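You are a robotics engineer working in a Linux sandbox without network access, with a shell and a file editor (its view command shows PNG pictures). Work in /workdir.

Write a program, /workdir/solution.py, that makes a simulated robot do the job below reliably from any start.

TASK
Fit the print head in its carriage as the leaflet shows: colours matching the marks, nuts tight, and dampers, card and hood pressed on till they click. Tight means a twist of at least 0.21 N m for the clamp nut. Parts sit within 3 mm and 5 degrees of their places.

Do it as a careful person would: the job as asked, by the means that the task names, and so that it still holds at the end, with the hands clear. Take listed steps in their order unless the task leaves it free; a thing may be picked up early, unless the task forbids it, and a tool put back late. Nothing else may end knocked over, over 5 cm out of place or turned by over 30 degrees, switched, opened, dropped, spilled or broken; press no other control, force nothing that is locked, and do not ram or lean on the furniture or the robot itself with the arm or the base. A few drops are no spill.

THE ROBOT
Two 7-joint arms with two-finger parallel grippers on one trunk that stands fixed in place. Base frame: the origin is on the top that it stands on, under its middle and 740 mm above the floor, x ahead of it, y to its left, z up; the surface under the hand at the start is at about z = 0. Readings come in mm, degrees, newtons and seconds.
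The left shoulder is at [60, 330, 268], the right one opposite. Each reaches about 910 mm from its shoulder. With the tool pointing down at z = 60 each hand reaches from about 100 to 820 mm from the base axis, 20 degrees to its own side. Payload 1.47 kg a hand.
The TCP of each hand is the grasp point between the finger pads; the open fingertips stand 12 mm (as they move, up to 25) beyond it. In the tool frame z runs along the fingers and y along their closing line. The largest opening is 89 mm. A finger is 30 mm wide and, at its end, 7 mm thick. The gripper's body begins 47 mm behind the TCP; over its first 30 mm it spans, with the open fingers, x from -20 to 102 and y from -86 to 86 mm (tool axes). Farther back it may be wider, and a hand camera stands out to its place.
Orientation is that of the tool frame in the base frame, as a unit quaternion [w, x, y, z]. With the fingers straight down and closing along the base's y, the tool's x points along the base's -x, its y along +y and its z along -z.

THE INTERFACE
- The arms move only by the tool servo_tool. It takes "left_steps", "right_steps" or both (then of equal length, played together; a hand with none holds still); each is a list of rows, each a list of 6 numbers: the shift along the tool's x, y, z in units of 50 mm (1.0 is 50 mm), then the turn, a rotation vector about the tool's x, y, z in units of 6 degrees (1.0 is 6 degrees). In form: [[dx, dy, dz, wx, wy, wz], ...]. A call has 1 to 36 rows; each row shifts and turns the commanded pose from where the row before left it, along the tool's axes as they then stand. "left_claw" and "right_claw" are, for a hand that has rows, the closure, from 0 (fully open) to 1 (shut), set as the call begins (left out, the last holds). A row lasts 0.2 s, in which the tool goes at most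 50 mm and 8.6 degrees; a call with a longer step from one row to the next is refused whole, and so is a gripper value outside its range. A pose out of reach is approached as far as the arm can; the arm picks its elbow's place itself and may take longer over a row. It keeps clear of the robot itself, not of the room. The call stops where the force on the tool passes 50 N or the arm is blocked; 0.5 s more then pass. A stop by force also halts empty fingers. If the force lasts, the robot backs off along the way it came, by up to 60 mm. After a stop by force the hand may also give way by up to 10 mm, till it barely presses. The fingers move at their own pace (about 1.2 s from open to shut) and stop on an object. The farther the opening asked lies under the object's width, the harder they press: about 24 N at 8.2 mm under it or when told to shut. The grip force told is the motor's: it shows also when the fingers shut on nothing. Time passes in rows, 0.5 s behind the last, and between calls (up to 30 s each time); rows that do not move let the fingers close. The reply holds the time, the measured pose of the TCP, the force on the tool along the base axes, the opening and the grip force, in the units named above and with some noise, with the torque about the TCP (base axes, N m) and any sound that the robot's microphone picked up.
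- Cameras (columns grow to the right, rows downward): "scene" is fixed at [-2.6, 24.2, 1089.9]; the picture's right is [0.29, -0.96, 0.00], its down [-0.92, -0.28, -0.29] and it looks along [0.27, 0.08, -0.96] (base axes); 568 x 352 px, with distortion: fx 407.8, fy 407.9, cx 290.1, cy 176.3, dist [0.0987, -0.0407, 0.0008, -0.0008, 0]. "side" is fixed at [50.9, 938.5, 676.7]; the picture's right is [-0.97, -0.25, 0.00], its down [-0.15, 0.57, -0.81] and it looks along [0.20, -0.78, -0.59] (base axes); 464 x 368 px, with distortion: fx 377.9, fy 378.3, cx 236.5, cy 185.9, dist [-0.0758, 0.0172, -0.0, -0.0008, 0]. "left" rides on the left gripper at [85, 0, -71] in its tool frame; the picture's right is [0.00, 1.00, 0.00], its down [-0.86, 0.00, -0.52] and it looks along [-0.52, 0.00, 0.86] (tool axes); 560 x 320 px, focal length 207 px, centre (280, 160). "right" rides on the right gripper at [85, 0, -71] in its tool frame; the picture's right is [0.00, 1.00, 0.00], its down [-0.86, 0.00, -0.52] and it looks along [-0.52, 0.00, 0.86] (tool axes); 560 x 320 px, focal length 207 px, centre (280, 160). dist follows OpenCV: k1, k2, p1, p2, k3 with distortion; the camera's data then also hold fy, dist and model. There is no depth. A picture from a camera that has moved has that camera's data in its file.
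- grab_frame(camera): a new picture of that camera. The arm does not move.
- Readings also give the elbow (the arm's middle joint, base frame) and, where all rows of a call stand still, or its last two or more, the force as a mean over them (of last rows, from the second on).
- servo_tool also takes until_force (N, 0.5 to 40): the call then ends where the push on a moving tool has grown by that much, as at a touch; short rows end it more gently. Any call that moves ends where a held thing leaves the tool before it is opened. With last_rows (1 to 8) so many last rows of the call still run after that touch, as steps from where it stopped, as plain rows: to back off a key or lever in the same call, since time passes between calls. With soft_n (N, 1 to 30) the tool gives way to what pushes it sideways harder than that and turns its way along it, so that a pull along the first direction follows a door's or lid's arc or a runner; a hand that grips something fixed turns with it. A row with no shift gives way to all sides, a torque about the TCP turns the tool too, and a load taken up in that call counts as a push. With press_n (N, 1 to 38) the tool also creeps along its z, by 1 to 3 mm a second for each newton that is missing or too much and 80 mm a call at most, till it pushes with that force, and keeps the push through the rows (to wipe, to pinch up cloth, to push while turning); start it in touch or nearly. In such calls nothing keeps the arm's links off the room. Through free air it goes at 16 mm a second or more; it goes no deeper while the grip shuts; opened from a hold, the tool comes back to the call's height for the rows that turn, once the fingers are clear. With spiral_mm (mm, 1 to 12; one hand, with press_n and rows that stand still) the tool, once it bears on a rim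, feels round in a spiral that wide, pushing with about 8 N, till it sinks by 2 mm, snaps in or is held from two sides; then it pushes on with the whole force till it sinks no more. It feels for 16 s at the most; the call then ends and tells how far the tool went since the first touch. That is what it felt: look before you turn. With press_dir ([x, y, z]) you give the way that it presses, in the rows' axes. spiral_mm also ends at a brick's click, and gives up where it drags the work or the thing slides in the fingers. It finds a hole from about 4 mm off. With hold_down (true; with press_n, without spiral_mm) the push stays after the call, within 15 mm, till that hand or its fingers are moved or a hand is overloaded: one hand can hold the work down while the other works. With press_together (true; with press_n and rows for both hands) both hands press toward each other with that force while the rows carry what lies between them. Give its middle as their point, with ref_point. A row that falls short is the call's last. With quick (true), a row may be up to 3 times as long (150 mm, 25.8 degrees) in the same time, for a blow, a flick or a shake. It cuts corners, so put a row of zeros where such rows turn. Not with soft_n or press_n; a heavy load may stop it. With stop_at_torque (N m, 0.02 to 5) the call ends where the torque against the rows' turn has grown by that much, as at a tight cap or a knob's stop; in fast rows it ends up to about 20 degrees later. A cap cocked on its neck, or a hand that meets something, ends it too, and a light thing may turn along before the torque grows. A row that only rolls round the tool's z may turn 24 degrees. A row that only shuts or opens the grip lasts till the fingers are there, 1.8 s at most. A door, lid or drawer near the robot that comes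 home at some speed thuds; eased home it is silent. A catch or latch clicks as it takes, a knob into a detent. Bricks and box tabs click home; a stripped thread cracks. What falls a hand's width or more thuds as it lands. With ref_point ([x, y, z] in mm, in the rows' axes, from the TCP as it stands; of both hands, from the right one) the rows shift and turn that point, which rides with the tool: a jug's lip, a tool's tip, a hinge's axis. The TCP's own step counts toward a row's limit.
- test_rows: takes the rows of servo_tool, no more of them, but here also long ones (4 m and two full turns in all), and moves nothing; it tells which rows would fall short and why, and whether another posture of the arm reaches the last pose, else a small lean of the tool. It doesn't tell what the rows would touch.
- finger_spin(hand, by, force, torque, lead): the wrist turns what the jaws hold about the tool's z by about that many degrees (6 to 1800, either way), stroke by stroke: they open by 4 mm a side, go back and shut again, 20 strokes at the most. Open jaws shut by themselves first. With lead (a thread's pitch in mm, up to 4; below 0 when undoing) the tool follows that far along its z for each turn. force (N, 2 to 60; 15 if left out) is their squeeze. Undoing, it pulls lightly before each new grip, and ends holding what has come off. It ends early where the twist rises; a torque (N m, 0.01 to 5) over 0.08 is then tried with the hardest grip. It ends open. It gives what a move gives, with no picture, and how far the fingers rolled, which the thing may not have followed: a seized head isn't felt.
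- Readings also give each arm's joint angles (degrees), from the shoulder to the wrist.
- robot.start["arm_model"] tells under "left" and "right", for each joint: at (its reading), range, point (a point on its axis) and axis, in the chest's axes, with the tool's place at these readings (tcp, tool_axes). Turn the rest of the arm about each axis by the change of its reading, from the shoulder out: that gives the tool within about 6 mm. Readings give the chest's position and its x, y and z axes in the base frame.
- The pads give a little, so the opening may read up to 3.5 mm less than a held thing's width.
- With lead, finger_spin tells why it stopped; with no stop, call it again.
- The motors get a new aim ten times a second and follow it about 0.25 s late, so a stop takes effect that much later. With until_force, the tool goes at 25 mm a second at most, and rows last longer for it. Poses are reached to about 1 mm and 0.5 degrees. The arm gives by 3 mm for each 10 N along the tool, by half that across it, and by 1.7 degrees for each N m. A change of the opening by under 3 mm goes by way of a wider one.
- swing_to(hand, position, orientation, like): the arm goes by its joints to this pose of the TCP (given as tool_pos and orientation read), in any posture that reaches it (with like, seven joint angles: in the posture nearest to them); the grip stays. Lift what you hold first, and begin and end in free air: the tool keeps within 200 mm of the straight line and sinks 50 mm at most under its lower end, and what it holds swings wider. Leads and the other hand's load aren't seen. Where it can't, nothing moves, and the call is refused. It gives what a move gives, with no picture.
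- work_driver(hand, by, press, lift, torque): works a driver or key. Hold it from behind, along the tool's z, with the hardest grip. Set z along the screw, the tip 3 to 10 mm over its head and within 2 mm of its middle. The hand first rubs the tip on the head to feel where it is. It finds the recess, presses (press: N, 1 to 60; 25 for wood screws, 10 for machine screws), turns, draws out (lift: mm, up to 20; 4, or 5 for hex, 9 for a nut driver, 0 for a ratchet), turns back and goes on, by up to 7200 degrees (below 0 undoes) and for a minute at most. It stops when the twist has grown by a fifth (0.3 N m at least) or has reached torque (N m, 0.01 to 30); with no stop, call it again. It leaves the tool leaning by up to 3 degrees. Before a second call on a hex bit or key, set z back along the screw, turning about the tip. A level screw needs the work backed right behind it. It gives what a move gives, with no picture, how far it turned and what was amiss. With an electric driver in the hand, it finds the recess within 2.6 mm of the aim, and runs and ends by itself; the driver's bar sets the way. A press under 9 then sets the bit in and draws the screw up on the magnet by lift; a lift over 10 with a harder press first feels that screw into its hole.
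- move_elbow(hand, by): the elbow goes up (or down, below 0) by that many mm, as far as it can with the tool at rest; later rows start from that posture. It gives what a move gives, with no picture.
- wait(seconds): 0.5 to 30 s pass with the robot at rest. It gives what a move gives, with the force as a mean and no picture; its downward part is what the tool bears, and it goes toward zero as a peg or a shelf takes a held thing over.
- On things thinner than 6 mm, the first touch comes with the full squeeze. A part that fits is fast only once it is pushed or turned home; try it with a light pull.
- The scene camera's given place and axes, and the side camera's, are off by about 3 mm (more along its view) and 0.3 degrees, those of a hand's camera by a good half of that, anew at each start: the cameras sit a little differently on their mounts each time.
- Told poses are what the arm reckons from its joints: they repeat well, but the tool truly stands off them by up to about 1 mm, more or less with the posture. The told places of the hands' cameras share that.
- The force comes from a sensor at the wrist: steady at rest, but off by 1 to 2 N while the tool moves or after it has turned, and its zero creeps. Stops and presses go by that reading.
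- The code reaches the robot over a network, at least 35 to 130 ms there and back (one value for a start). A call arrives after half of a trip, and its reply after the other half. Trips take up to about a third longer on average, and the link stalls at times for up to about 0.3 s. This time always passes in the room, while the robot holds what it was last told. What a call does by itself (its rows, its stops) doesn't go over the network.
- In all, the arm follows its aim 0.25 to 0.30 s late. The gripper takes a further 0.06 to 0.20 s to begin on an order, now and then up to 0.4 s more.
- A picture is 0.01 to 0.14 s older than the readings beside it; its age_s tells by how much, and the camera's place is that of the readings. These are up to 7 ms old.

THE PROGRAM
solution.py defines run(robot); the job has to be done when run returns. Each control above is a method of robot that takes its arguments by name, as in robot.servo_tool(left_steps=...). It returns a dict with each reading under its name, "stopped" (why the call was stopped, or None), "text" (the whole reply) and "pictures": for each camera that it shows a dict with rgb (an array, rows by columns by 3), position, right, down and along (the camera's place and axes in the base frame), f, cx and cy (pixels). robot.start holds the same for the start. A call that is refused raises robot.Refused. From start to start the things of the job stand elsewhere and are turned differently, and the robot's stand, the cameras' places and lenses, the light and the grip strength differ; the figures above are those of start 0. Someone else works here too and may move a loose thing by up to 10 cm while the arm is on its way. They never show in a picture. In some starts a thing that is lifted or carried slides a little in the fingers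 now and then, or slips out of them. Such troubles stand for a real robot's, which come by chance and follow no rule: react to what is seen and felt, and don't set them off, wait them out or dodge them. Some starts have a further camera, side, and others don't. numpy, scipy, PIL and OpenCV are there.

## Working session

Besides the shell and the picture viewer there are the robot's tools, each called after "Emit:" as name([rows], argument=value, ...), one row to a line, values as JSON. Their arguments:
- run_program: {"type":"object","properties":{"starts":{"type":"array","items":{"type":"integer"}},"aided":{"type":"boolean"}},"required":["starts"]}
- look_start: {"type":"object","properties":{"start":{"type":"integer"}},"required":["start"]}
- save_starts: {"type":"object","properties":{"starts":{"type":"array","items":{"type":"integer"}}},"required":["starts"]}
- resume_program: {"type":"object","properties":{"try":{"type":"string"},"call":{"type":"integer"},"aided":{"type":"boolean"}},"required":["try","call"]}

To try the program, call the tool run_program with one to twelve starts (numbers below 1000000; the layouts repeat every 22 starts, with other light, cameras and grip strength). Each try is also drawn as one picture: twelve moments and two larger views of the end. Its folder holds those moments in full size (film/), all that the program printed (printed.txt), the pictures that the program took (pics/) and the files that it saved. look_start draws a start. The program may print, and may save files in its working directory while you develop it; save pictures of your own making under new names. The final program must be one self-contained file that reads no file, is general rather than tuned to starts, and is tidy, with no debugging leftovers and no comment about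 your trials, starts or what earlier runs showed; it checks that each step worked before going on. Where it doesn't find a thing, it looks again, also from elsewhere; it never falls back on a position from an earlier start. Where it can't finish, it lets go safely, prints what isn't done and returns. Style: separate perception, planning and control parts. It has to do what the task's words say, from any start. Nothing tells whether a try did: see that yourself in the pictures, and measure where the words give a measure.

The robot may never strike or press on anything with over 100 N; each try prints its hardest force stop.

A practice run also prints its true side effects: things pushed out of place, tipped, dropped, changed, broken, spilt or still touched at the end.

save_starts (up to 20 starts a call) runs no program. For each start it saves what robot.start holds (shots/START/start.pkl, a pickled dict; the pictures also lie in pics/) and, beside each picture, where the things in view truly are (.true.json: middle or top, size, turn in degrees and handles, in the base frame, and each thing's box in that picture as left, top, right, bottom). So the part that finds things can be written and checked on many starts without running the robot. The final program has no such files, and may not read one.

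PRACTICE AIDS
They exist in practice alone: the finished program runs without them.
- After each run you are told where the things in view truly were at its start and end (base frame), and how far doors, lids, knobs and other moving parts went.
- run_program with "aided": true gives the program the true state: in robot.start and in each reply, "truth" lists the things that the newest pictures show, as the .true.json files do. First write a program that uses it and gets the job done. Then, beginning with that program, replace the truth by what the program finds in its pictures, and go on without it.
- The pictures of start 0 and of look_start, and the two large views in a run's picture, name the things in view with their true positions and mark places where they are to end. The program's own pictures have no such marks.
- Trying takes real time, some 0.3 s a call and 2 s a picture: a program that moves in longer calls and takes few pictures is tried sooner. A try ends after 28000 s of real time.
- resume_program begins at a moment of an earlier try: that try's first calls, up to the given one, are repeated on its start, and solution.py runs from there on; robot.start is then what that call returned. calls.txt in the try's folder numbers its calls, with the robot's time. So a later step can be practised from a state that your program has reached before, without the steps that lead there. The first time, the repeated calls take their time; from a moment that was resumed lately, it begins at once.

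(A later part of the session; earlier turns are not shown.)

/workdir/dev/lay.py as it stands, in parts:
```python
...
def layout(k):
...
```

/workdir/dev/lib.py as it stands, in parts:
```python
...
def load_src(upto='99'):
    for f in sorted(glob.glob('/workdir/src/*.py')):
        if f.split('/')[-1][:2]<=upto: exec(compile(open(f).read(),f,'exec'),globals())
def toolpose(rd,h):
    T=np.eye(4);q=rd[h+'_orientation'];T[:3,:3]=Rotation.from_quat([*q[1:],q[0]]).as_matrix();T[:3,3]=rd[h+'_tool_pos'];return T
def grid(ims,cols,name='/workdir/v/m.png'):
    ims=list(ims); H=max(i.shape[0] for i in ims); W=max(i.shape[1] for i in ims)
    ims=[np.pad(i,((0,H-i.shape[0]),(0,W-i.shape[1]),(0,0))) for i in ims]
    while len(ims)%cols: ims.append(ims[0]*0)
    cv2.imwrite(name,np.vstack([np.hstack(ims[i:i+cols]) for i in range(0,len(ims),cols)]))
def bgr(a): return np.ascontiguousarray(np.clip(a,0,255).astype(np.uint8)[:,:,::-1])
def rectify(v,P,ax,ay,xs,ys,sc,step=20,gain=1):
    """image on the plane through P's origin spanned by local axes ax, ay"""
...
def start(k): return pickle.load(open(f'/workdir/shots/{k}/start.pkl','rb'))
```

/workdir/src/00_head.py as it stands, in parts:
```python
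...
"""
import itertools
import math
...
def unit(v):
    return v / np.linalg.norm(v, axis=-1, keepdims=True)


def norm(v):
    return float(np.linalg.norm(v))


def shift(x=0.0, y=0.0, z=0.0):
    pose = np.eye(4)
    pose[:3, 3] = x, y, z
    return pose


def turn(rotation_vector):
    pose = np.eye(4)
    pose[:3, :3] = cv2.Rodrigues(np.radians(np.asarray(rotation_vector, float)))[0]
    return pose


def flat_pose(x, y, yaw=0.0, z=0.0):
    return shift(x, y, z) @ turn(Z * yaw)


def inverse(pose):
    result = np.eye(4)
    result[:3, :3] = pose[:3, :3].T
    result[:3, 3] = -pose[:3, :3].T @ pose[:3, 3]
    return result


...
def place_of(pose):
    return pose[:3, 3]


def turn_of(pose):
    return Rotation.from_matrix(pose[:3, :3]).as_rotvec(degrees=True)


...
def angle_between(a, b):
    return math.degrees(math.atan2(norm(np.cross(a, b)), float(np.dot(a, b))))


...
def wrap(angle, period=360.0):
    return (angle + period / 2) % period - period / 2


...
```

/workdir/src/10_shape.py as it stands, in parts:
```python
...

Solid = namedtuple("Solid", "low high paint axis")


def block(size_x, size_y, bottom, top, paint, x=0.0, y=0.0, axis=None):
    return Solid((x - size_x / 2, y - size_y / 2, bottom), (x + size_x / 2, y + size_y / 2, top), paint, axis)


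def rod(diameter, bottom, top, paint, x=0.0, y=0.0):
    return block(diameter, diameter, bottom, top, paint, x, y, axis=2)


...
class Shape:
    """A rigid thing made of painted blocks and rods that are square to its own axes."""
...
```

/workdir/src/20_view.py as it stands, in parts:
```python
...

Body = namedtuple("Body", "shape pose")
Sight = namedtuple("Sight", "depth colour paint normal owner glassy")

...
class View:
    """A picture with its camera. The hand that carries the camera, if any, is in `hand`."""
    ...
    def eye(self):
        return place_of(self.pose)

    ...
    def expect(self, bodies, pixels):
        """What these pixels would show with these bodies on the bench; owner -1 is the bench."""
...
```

View /workdir/v/m.png

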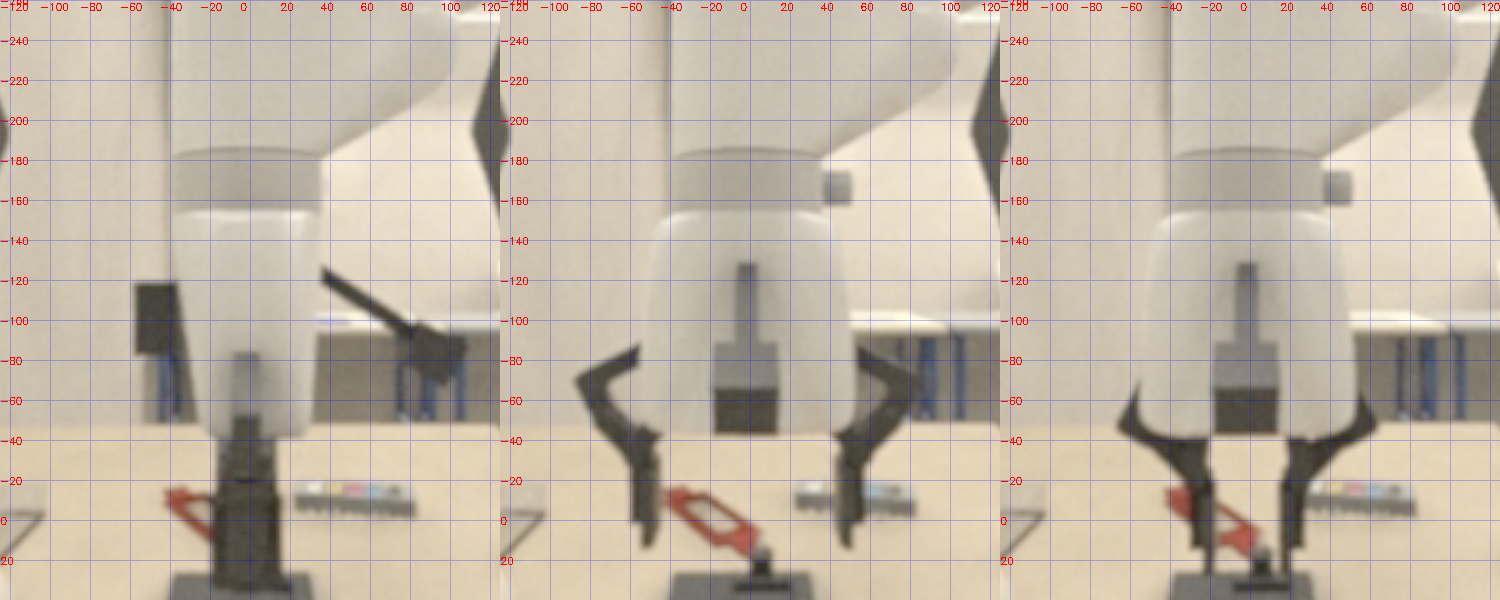

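```bash
cd /workdir && python3 - <<'E'
exec(open('/workdir/dev/lib.py').read()); load_src('20')
sys.path.insert(0,'dev'); from lay import layout
for k in range(40):
    if k in(30,36): continue
    s=start(k); p=s['pictures']; print(k,np.round(p['scene']['position']),np.round(p['side']['position']) if 'side' in p else '', np.round(s['left_tool_pos']),np.round(s['right_tool_pos']))
ims=[]
for k,c in ((0,'side'),(20,'scene'),(6,'scene')):
    ims.append(rectify(View(start(k)['pictures'][c]),np.eye(4),X,-Z,(-300,150),(-700,50),1,step=50,gain=1.5))
grid(ims,3)
print(layout(7)['print head leaflet'])
E
```

```text
0 [  -3.   24. 1090.] [ 51. 938. 677.] [362. 529. 367.] [463.   3. 325.]
1 [  14. -181. 1031.] [  785. -1545.  1176.] [520. -36. 273.] [ 398. -526.  315.]
2 [ 245. -597. 1456.] [ 522. -935.  821.] [462.  15. 356.] [ 344. -388.  333.]
3 [ -50.   32. 1007.] [ 24. 866. 681.] [361. 537. 321.] [385.  70. 364.]
4 [  40.  297. 1044.] [ 578. -303.  872.] [371. 354. 340.] [391.  27. 367.]
5 [ 195. -274. 1101.] [ 440. -910.  815.] [456. -78. 268.] [ 405. -497.  315.]
6 [ 303.   16. 1094.] [366. 958. 760.] [372. 275. 346.] [384. -75. 300.]
7 [ 384.  154. 1192.] [-53. 906. 898.] [434. 448. 287.] [387.  59. 280.]
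8 [ 404.  356. 1107.] [-1019.   -72.  1210.] [364. 506. 312.] [387.  59. 298.]
9 [ -22.  235. 1081.] [ 375. 1291. 1433.] [337. 317. 349.] [462. -18. 352.]
10 [ 390.   51. 1101.] [-669. 1302. 1069.] [406. 496. 297.] [389.  53. 280.]
11 [ -80.  178. 1001.] [-747.  205.  919.] [339. 195. 354.] [459. -61. 361.]
12 [ -46.  -44. 1100.] [ 388. -815. 1053.] [408. 220. 270.] [ 379. -100.  365.]
13 [ 649.  456. 1026.] [ 760. 1302.  873.] [417. 512. 306.] [385.  69. 330.]
14 [ 400.  196. 1070.] [-722.   63. 1467.] [450. 488. 286.] [463.   8. 346.]
15 [ 407.  308. 1120.] [-344. -119.  888.] [434. 494. 359.] [390.  29. 360.]
16 [ 520.  485. 1008.] [-129.  381. 1333.] [309. 459. 263.] [388.  52. 311.]
17 [ 239.  -56. 1052.] [-623. -280.  918.] [345. 478. 350.] [463. -12. 341.]
18 [ 437.   72. 1468.] [-54. 748. 805.] [432. 466. 264.] [390.  39. 318.]
19 [ 271.  475. 1067.] [856. 434. 890.] [392. 507. 283.] [463. -12. 302.]
20 [ -98. -313. 1121.] [  418. -1172.  1150.] [462.  32. 311.] [ 378. -354.  301.]
21 [ 224. -395. 1114.] [ 626. -801.  841.] [391. -31. 280.] [ 367. -527.  331.]
22 [ -62.  -37. 1060.] [ 519. -594.  693.] [416. 504. 326.] [458.  67. 277.]
23 [ 620. -314. 1055.] [  728. -1333.  1419.] [318. -35. 368.] [ 388. -399.  283.]
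24 [ 127. -322. 1137.] [  830. -1128.  1008.] [463.  -4. 352.] [ 413. -490.  314.]
25 [ 361.  305. 1065.] [-259. -337.  690.] [445. 463. 305.] [388.  56. 304.]
26 [  98.  -31. 1038.] [ -42. 1189.  850.] [356. 402. 336.] [462. -13. 320.]
27 [ 504. -337. 1078.] [-298.  -26.  851.] [463. -18. 299.] [ 452. -489.  267.]
28 [ -33.  205. 1074.] [ 238. 1002.  703.] [503. 374. 286.] [463. -12. 316.]
29 [ 206.   57. 1185.] [-74. 838. 946.] [443. 474. 340.] [462.  29. 304.]
31 [ 296.   42. 1112.] [-227. -330.  824.] [337. 317. 353.] [318. -28. 366.]
32 [ 405.  392. 1089.] [-220. -247.  866.] [442. 497. 343.] [390.  33. 329.]
33 [  54.  164. 1043.] [-473. -212.  606.] [408. 219. 318.] [384. -79. 284.]
34 [-155.  280. 1073.] [440. 902. 692.] [409. 217. 285.] [386. -64. 354.]
35 [ 137.  104. 1051.] [ 603. 1061.  667.] [407. 498. 340.] [385.  73. 359.]
37 [ 296.  250. 1140.] [-521. -171.  654.] [408. 494. 263.] [319.  26. 368.]
38 [  26.   93. 1013.] [ 87. 930. 688.] [328. 454. 368.] [462.  32. 277.]
39 [ -14.  165. 1060.] [885. 503. 809.] [423. 504. 315.] [461.  31. 326.]
{'name': 'print head leaflet', 'centre': [638.0, 96.0, 133.0], 'size': [420.0, 193.0, 265.0], 'yaw': -86.0, 'tilt': 0, 'foot_top_z': [0.0, 265.0], 'box': [0, 129, 218, 307]}
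```

View /workdir/v/m.png

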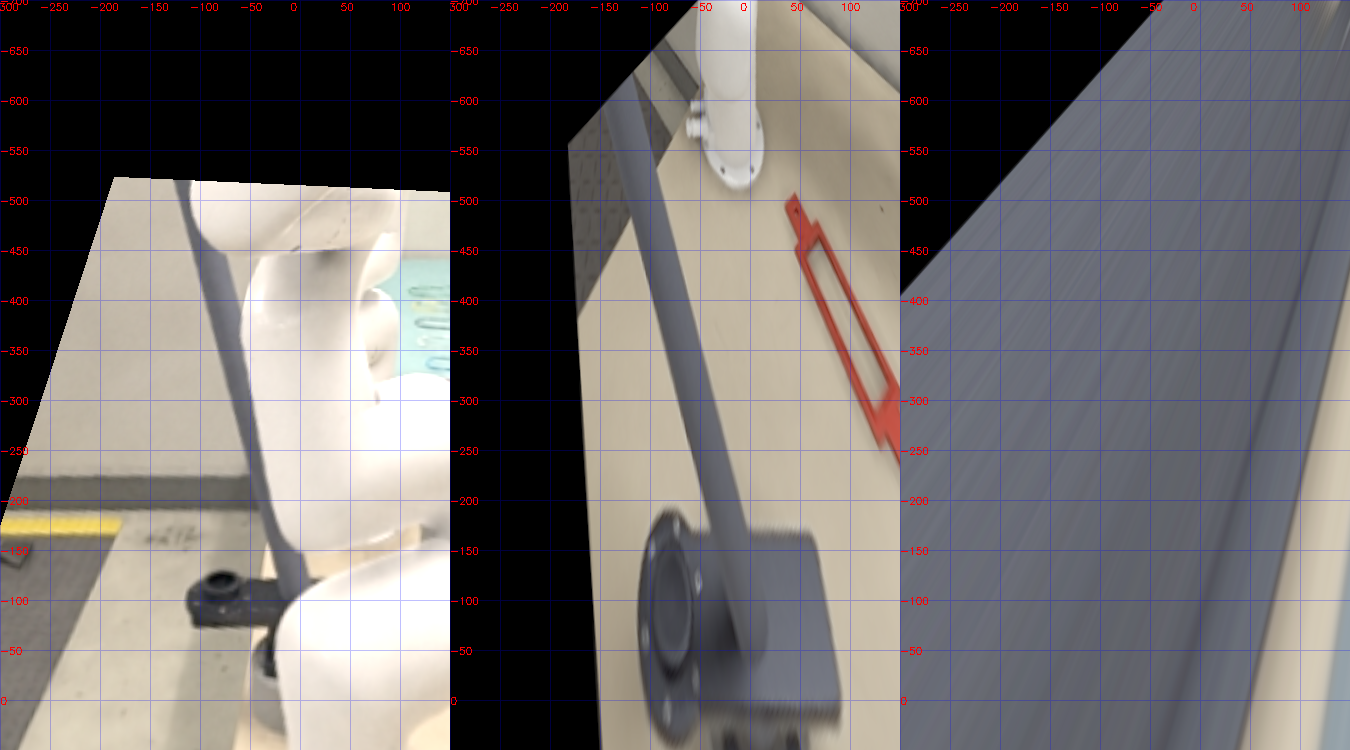

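```bash
cd /workdir && cat > src/14_robot.py <<'E'


# The arms, from the shoulder out: the way to each joint from the one before, and its axis.
JOINTS = (((0, 0, 0), Z), ((0, 0, 0), Y), ((0, 0, 293), Z), ((52.5, 0, 0), Y),
          ((-77.5, 0, 342.5), Z), ((0, 0, 0), Y), ((-76, 0, 246.8), Z))
WIDEST = 88.9
CAMERA_PLACE, CAMERA_AIM = np.array([85.0, 0, -71]), unit(np.array([-0.52, 0, 0.86]))


def casing(*spans):
    return Shape([Solid(span[0:6:2], span[1:6:2], "white", span[6]) for span in spans])


ARM_FOOT = casing((-64, 64, -64, 64, -268, -256, 2), (-48, 48, -48, 48, -256, -100, 2), (-100, -40, -30, 30, -260, -205, None))
ARM_LINKS = (
    casing((-48, 48, -48, 48, -110, 0, 2), (-50, 50, -50, 62, -50, 50, 1)),
    casing((-50, 50, 60, 120, -50, 120, None), (-46, 46, -46, 90, 80, 190, None)),
    casing((-44, 44, -44, 44, -110, -40, 2), (-30, 95, -66, 44, -70, 42, None)),
    casing((-70, 44, -112, -60, -44, 110, None), (-121, -34, -95, 44, 60, 175, None)),
    casing((-42, 42, -42, 42, -175, -100, 2), (-38, 38, 0, 92, -130, -50, None), (-38, 38, 40, 92, -50, 40, None)),
    casing((-40, 40, -44, 44, -40, 40, 1), (-116, -10, -42, 42, -40, 62, None)))
POLE = (
    Body(Shape([rod(104, 0, 80, "dark"), block(196, 60, 72, 118, "dark", x=-16)]), np.eye(4)),
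    Body(Shape([rod(40, 0, 900, "dark")]), shift(z=100) @ turn(Y * -14.6)))


def fingertip(opening):
    """How far the fingertips stand beyond the TCP."""
    return math.sqrt(55 ** 2 - ((opening - 17.9) / 2) ** 2) - 30


@functools.lru_cache(maxsize=None)
def fingers_shape(opening):
    tip = fingertip(opening)
    return Shape([block(width, thickness, tip - top, tip - bottom, "black", y=side * (opening + thickness) / 2)
                  for width, thickness, bottom, top in ((30, 7, 0, 12), (31, 13, 12, 38), (31, 28, 38, 57))
                  for side in (-1, 1)])


@functools.lru_cache(maxsize=None)
def palm_shape(opening):
    tip = fingertip(opening)
    return Shape([
        block(30, min(opening + 100, 174), tip - 95, tip - 57, "black"), block(56, 106, -85, -45, "white"),
        block(76, 106, -186, -85, "white"), block(26, 50, -122, -81, "black", x=-47),
        block(36, 28, -102, -65, "black", x=93), block(44, 10, -130, -88, "black", x=58)])


def hand_bodies(tool, opening):
    return [Body(fingers_shape(round(opening)), tool), Body(palm_shape(round(opening)), tool)]


class Linkage:
    """The kinematics of one arm."""

    def __init__(self, model, chest):
        self.shoulder = np.add(model["point"][0], chest)
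        self.signs = np.array([round(model["axis"][0][2]) if axis is Z else 1 for _, axis in JOINTS])
        self.limits = np.array(model["range"], float).T

    def frames(self, posture):
        """The frames of the six links and that of the tool."""
        frames = [shift(*self.shoulder)]
        for (way, axis), angle in zip(JOINTS, self.signs * posture + [0, 0, 0, 0, 0, 0, 180]):
            step = turn(axis * angle)
            step[:3, 3] = way
            frames.append(frames[-1] @ step)
        return frames[1:]

    def tool(self, posture):
        return self.frames(posture)[-1]

    def bodies(self, posture, opening):
        """Foot, six links, fingers and palm."""
        frames = self.frames(posture)
        return [Body(ARM_FOOT, shift(*self.shoulder)), *map(Body, ARM_LINKS, frames), *hand_bodies(frames[-1], opening)]

    def postures(self, tool):
        """The postures that give this tool pose, the easiest first, and how awkward each is."""
        def turns(axis, angles):
            return Rotation.from_rotvec(np.outer(angles, axis)).as_matrix()

        upper, fore = np.add(JOINTS[2][0], JOINTS[3][0]), np.array(JOINTS[4][0])
        roll = np.tile(np.radians(np.arange(-172, 173, 4.0)), 2)
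        branch = np.repeat([1, -1], len(roll) // 2)
        axes = tool[:3, :3] @ turns(Z, np.pi - roll)
        wrist = place_of(tool) - self.shoulder - axes @ JOINTS[6][0]
        stretch = ((wrist ** 2).sum(1) - upper @ upper - fore @ fore) / (2 * norm(upper) * norm(fore))
        elbow = np.arccos(np.clip(stretch, -1, 1)) + math.radians(angle_between(upper, fore))
        seen_by_forearm = turns(Y, -elbow) @ upper + fore
        x, y, z = np.einsum("nij,ni->jn", axes, wrist)
        share = seen_by_forearm[:, 2] / np.hypot(x, z)
        bend = np.arctan2(-x, z) + branch * np.arccos(np.clip(share, -1, 1))
        side = np.sign(seen_by_forearm[:, 0])
        twist = np.arctan2(-y * side, (x * np.cos(bend) + z * np.sin(bend)) * side)
        arm = axes @ turns(Y, -bend) @ turns(Z, -twist) @ turns(Y, -elbow)
        lean = np.where(arm[:, 2, 0] > 0, -1, 1)
        angles = np.column_stack([
            np.arctan2(lean * arm[:, 1, 2], lean * arm[:, 0, 2]), lean * np.arccos(np.clip(arm[:, 2, 2], -1, 1)),
            np.arctan2(lean * arm[:, 2, 1], -lean * arm[:, 2, 0]), elbow, twist, bend, roll])
        postures = wrap(np.degrees(angles) - [0, 0, 0, 90, 0, 0, 0]) + [0, 0, 0, 90, 0, 0, 0]
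        postures *= self.signs
        room = np.minimum(postures - self.limits[0], self.limits[1] - postures).min(1)
        awkward = (np.abs(postures[:, 2]) / 60 + 3 * np.abs(arm[:, 2, 1]) + np.abs(postures[:, 4]) / 60
                   + np.maximum(20 - room, 0) / 8 + np.maximum(stretch - 0.85, 0) * 20)
        order = np.flatnonzero((np.abs(stretch) < 0.985) & (np.abs(share) < 1) & (room > 3) & (arm[:, 2, 2] > -0.1))
        order = order[np.argsort(awkward[order])]
        return postures[order], awkward[order]
E
python3 - <<'E'
import re
p='/workdir/src/20_view.py'; s=open(p).read(); s=s.replace('Body = namedtuple("Body", "shape pose")\n',''); open(p,'w').write(s)
p='/workdir/src/10_shape.py'; s=open(p).read(); s=s.replace('Solid = namedtuple("Solid", "low high paint axis")\n','Solid = namedtuple("Solid", "low high paint axis")\nBody = namedtuple("Body", "shape pose")\n'); open(p,'w').write(s)
p='/workdir/src/00_head.py'; s=open(p).read(); s=s.replace('import itertools','import functools\nimport heapq\nimport itertools'); open(p,'w').write(s)
E
cat >> dev/lib.py <<'E'
def overlay(v,bodies,sc=1.5,col=(0,0,255)):
    W,H=int(v.size[0]*sc),int(v.size[1]*sc); gx,gy=np.meshgrid(np.arange(W),np.arange(H))
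    own=v.expect(bodies,np.c_[(gx.ravel()+.5)/sc-.5,(gy.ravel()+.5)/sc-.5]).owner.reshape(H,W)
    im=cv2.resize(bgr(v.rgb*.85),(W,H),interpolation=cv2.INTER_CUBIC)
    e=(own!=np.roll(own,1,0))|(own!=np.roll(own,1,1)); im[e]=col; return im
def linkages(s): return {h:Linkage(s['arm_model'][h],s['chest position']) for h in('left','right')}
E
python3 - <<'E'
exec(open('/workdir/dev/lib.py').read()); load_src('20')
for k in (0,1,6,13):
    s=start(k); K=linkages(s)
    for h in K:
        q=np.array(s[h+'_joint angles']); T=K[h].tool(q); D=inverse(toolpose(s,h))@T
        t=time.time(); P,c=K[h].postures(T); t=time.time()-t
        print(place_of(D),turn_of(D),len(P),max(np.abs(K[h].tool(p)-T).max() for p in P).round(6),q,P[0],round(t*1e3,1))
ims=[]
for k,c in ((0,'side'),(6,'scene'),(13,'scene'),(8,'side')):
    s=start(k); K=linkages(s)
    ims.append(overlay(View(s['pictures'][c]),[b for h in K for b in K[h].bodies(np.array(s[h+'_joint angles']),88)]+list(POLE)))
grid(ims,2)
E
```

```text
[-0.13 -0.25 -0.27] [-0.04 -0.   -0.04] 40 0.0 [-56.  -23.3  17.5 115.6   6.9  86.8 139.8] [-28.91 -22.01  -3.47 115.71  -1.24  86.31 148.  ] 0.9
[ 0.14  0.31 -0.23] [-0.03 -0.03 -0.05] 19 0.0 [  30.3    8.9   10.3   90.4   -1.6   80.8 -139.2] [  36.81    8.78    3.09   90.4    -0.47   80.78 -140.  ] 0.6
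[ 0.06 -0.62  0.09] [-0.05 -0.04  0.07] 16 0.0 [  31.7   22.8    8.9   79.9   -3.5   77.5 -139.4] [  33.61   22.7     6.41   79.91   -2.51   77.46 -140.  ] 0.8
[-0.06 -0.32 -0.37] [ 0.06 -0.04  0.01] 43 0.0 [-60.1 -19.5  25.4 120.2   8.4  77.6 142.1] [-37.61 -17.47   6.45 120.34   1.95  76.97 148.  ] 0.6
[ 0.17  0.01 -0.14] [ 0.03  0.   -0.  ] 51 0.0 [  55.3  -38.7  -30.9  125.5  -18.8   89.1 -149.3] [  42.04  -34.8   -22.61  125.97  -12.77   86.82 -156.  ] 0.8
[-0.02 -0.18 -0.19] [-0.    0.02  0.03] 41 0.0 [  41.6  -12.9   -3.1  118.7   -0.7   74.2 -141.2] [  48.14  -13.05   -8.96  118.69   -2.08   74.23 -140.  ] 0.6
[ 0.18 -0.03  0.24] [-0.01  0.05 -0.03] 42 0.0 [-58.6 -17.5  27.3 119.9   8.3  75.9 145.6] [-31.3  -15.35   3.69 120.04   1.13  75.28 152.  ] 0.6
[-0.21  0.31  0.22] [-0.05  0.04  0.08] 20 0.0 [  47.4    7.1    3.7   91.7   -0.4   81.2 -128.9] [  38.43    7.27   13.46   91.7    -1.65   81.22 -128.  ] 0.5
```

View /workdir/v/m.png

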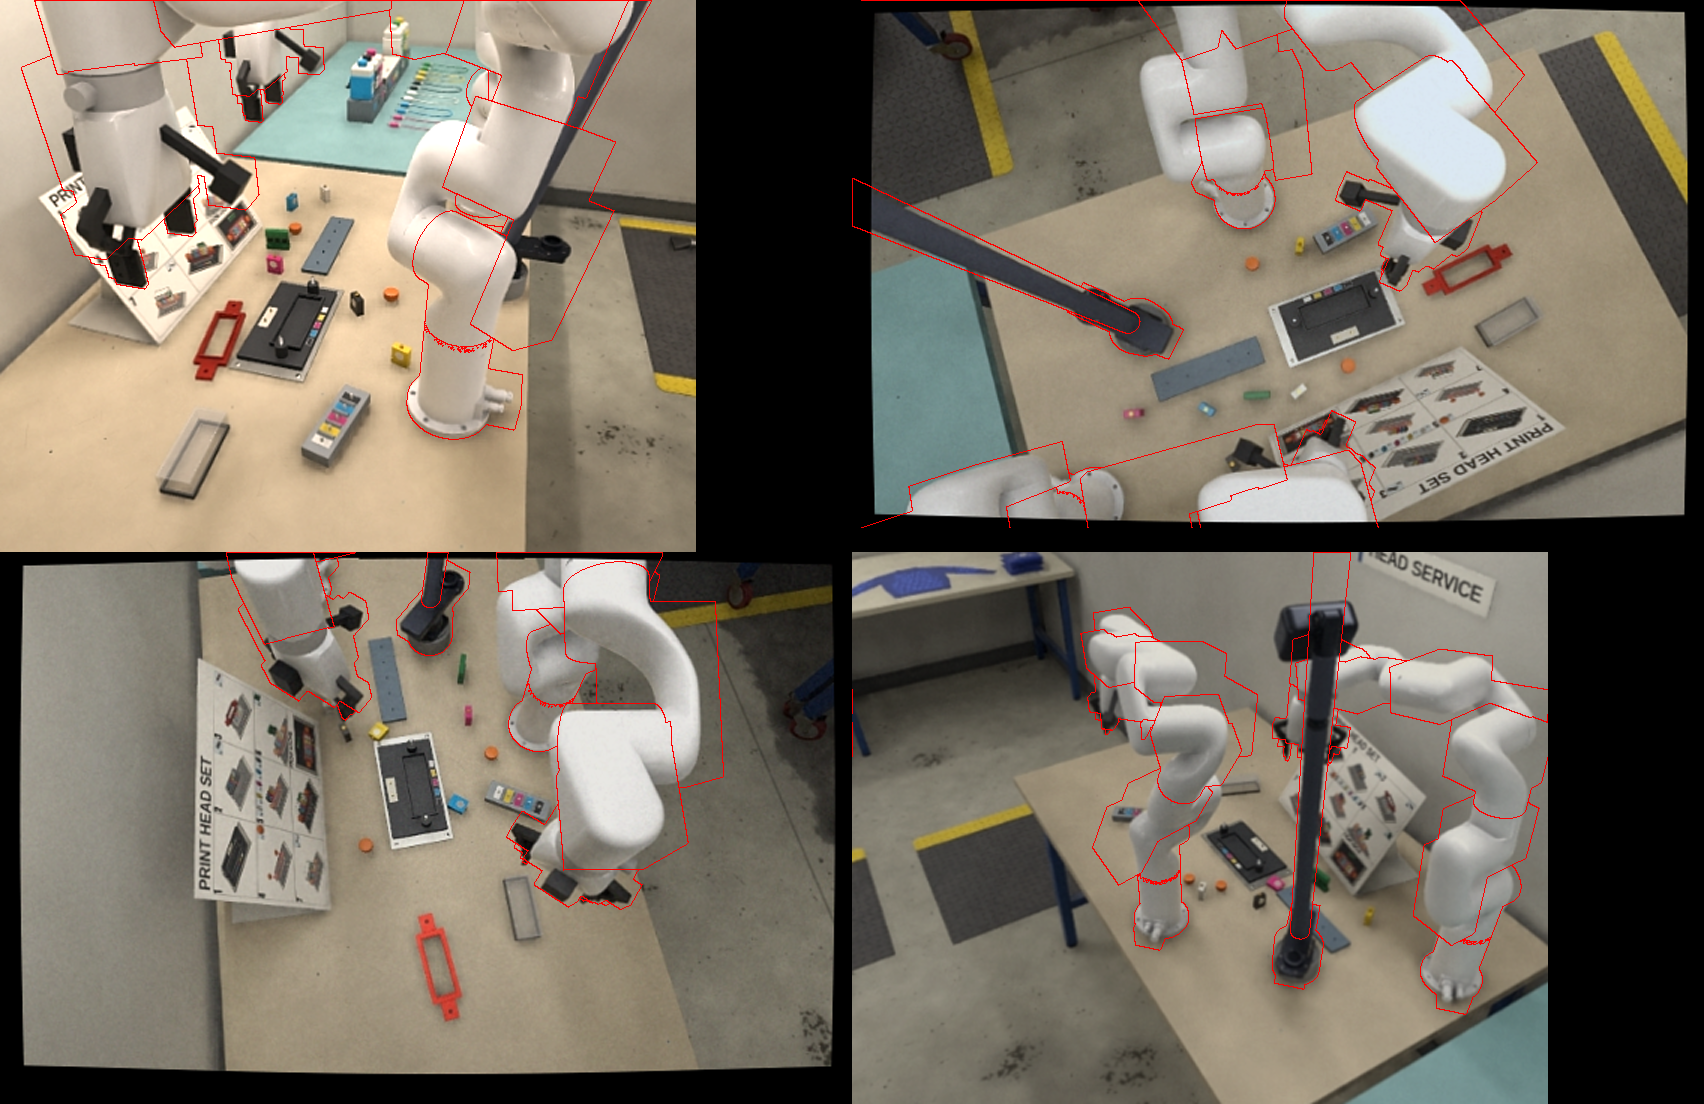

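```bash
cd /workdir && python3 - <<'E'
p='/workdir/src/14_robot.py'; s=open(p).read()
a=s.index('ARM_LINKS = ('); b=s.index('def fingertip')
s=s[:a]+'''ARM_LINKS = (
    casing((-47, 47, -47, 47, -110, 0, 2), (-50, 50, -62, 52, -50, 50, 1)),
    casing((-49, 49, -118, -60, -49, 49, 1), (-46, 46, -116, -60, 0, 115, None), (-44, 44, -85, 44, 75, 185, None)),
    casing((-44, 44, -44, 44, -110, -40, 2), (-30, 95, -62, 44, -70, 42, None)),
    casing((-60, 44, -112, -58, -44, 100, None), (-119, -36, -90, 42, 60, 175, None)),
    casing((-42, 42, -42, 42, -175, -100, 2), (-36, 36, 0, 85, -130, -60, None), (-38, 38, 40, 92, -70, 38, None)),
    casing((-40, 40, -44, 44, -40, 40, 1), (-116, -10, -41, 41, -40, 62, None)))
POLE = (
    Body(Shape([rod(104, 0, 80, "dark"), block(196, 60, 72, 118, "dark", x=-16)]), np.eye(4)),
    Body(Shape([rod(40, 0, 700, "dark"), block(130, 130, 680, 830, "dark", x=25)]), shift(z=100) @ turn(Y * -14.6)))


'''+s[b:]
open(p,'w').write(s)
E
python3 - <<'E'
exec(open('/workdir/dev/lib.py').read()); load_src('20')
sys.path.insert(0,'dev'); from lay import layout
ims=[]
for k,c in ((8,'side'),(19,'side'),(22,'side')):
    s=start(k); K=linkages(s)
    ims.append(overlay(View(s['pictures'][c]),[b for h in K for b in K[h].bodies(np.array(s[h+'_joint angles']),88)]+list(POLE),1.15))
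for k,c in ((7,'scene'),):
    t=layout(k%22)['print head leaflet']; P=flat_pose(*t['centre'][:2],t['yaw']); v=View(start(k)['pictures'][c])
    ims.append(rectify(v,P@shift(0,-96,2)@turn(X*55),X,-Y,(-240,240),(-360,30),1.1,step=30))
    ims.append(rectify(v,flat_pose(340,220,-90),X,-Y,(-700,750),(-600,480),.37,step=100))
t=layout(0)['print head leaflet']; P=flat_pose(*t['centre'][:2],t['yaw']); v=View(start(0)['pictures']['left'])
ims.append(rectify(v,P@shift(-210,0,0),Y,-Z,(-130,200),(-280,30),1.3,step=30))
grid(ims,3)
E
```

```text
(no output)
```

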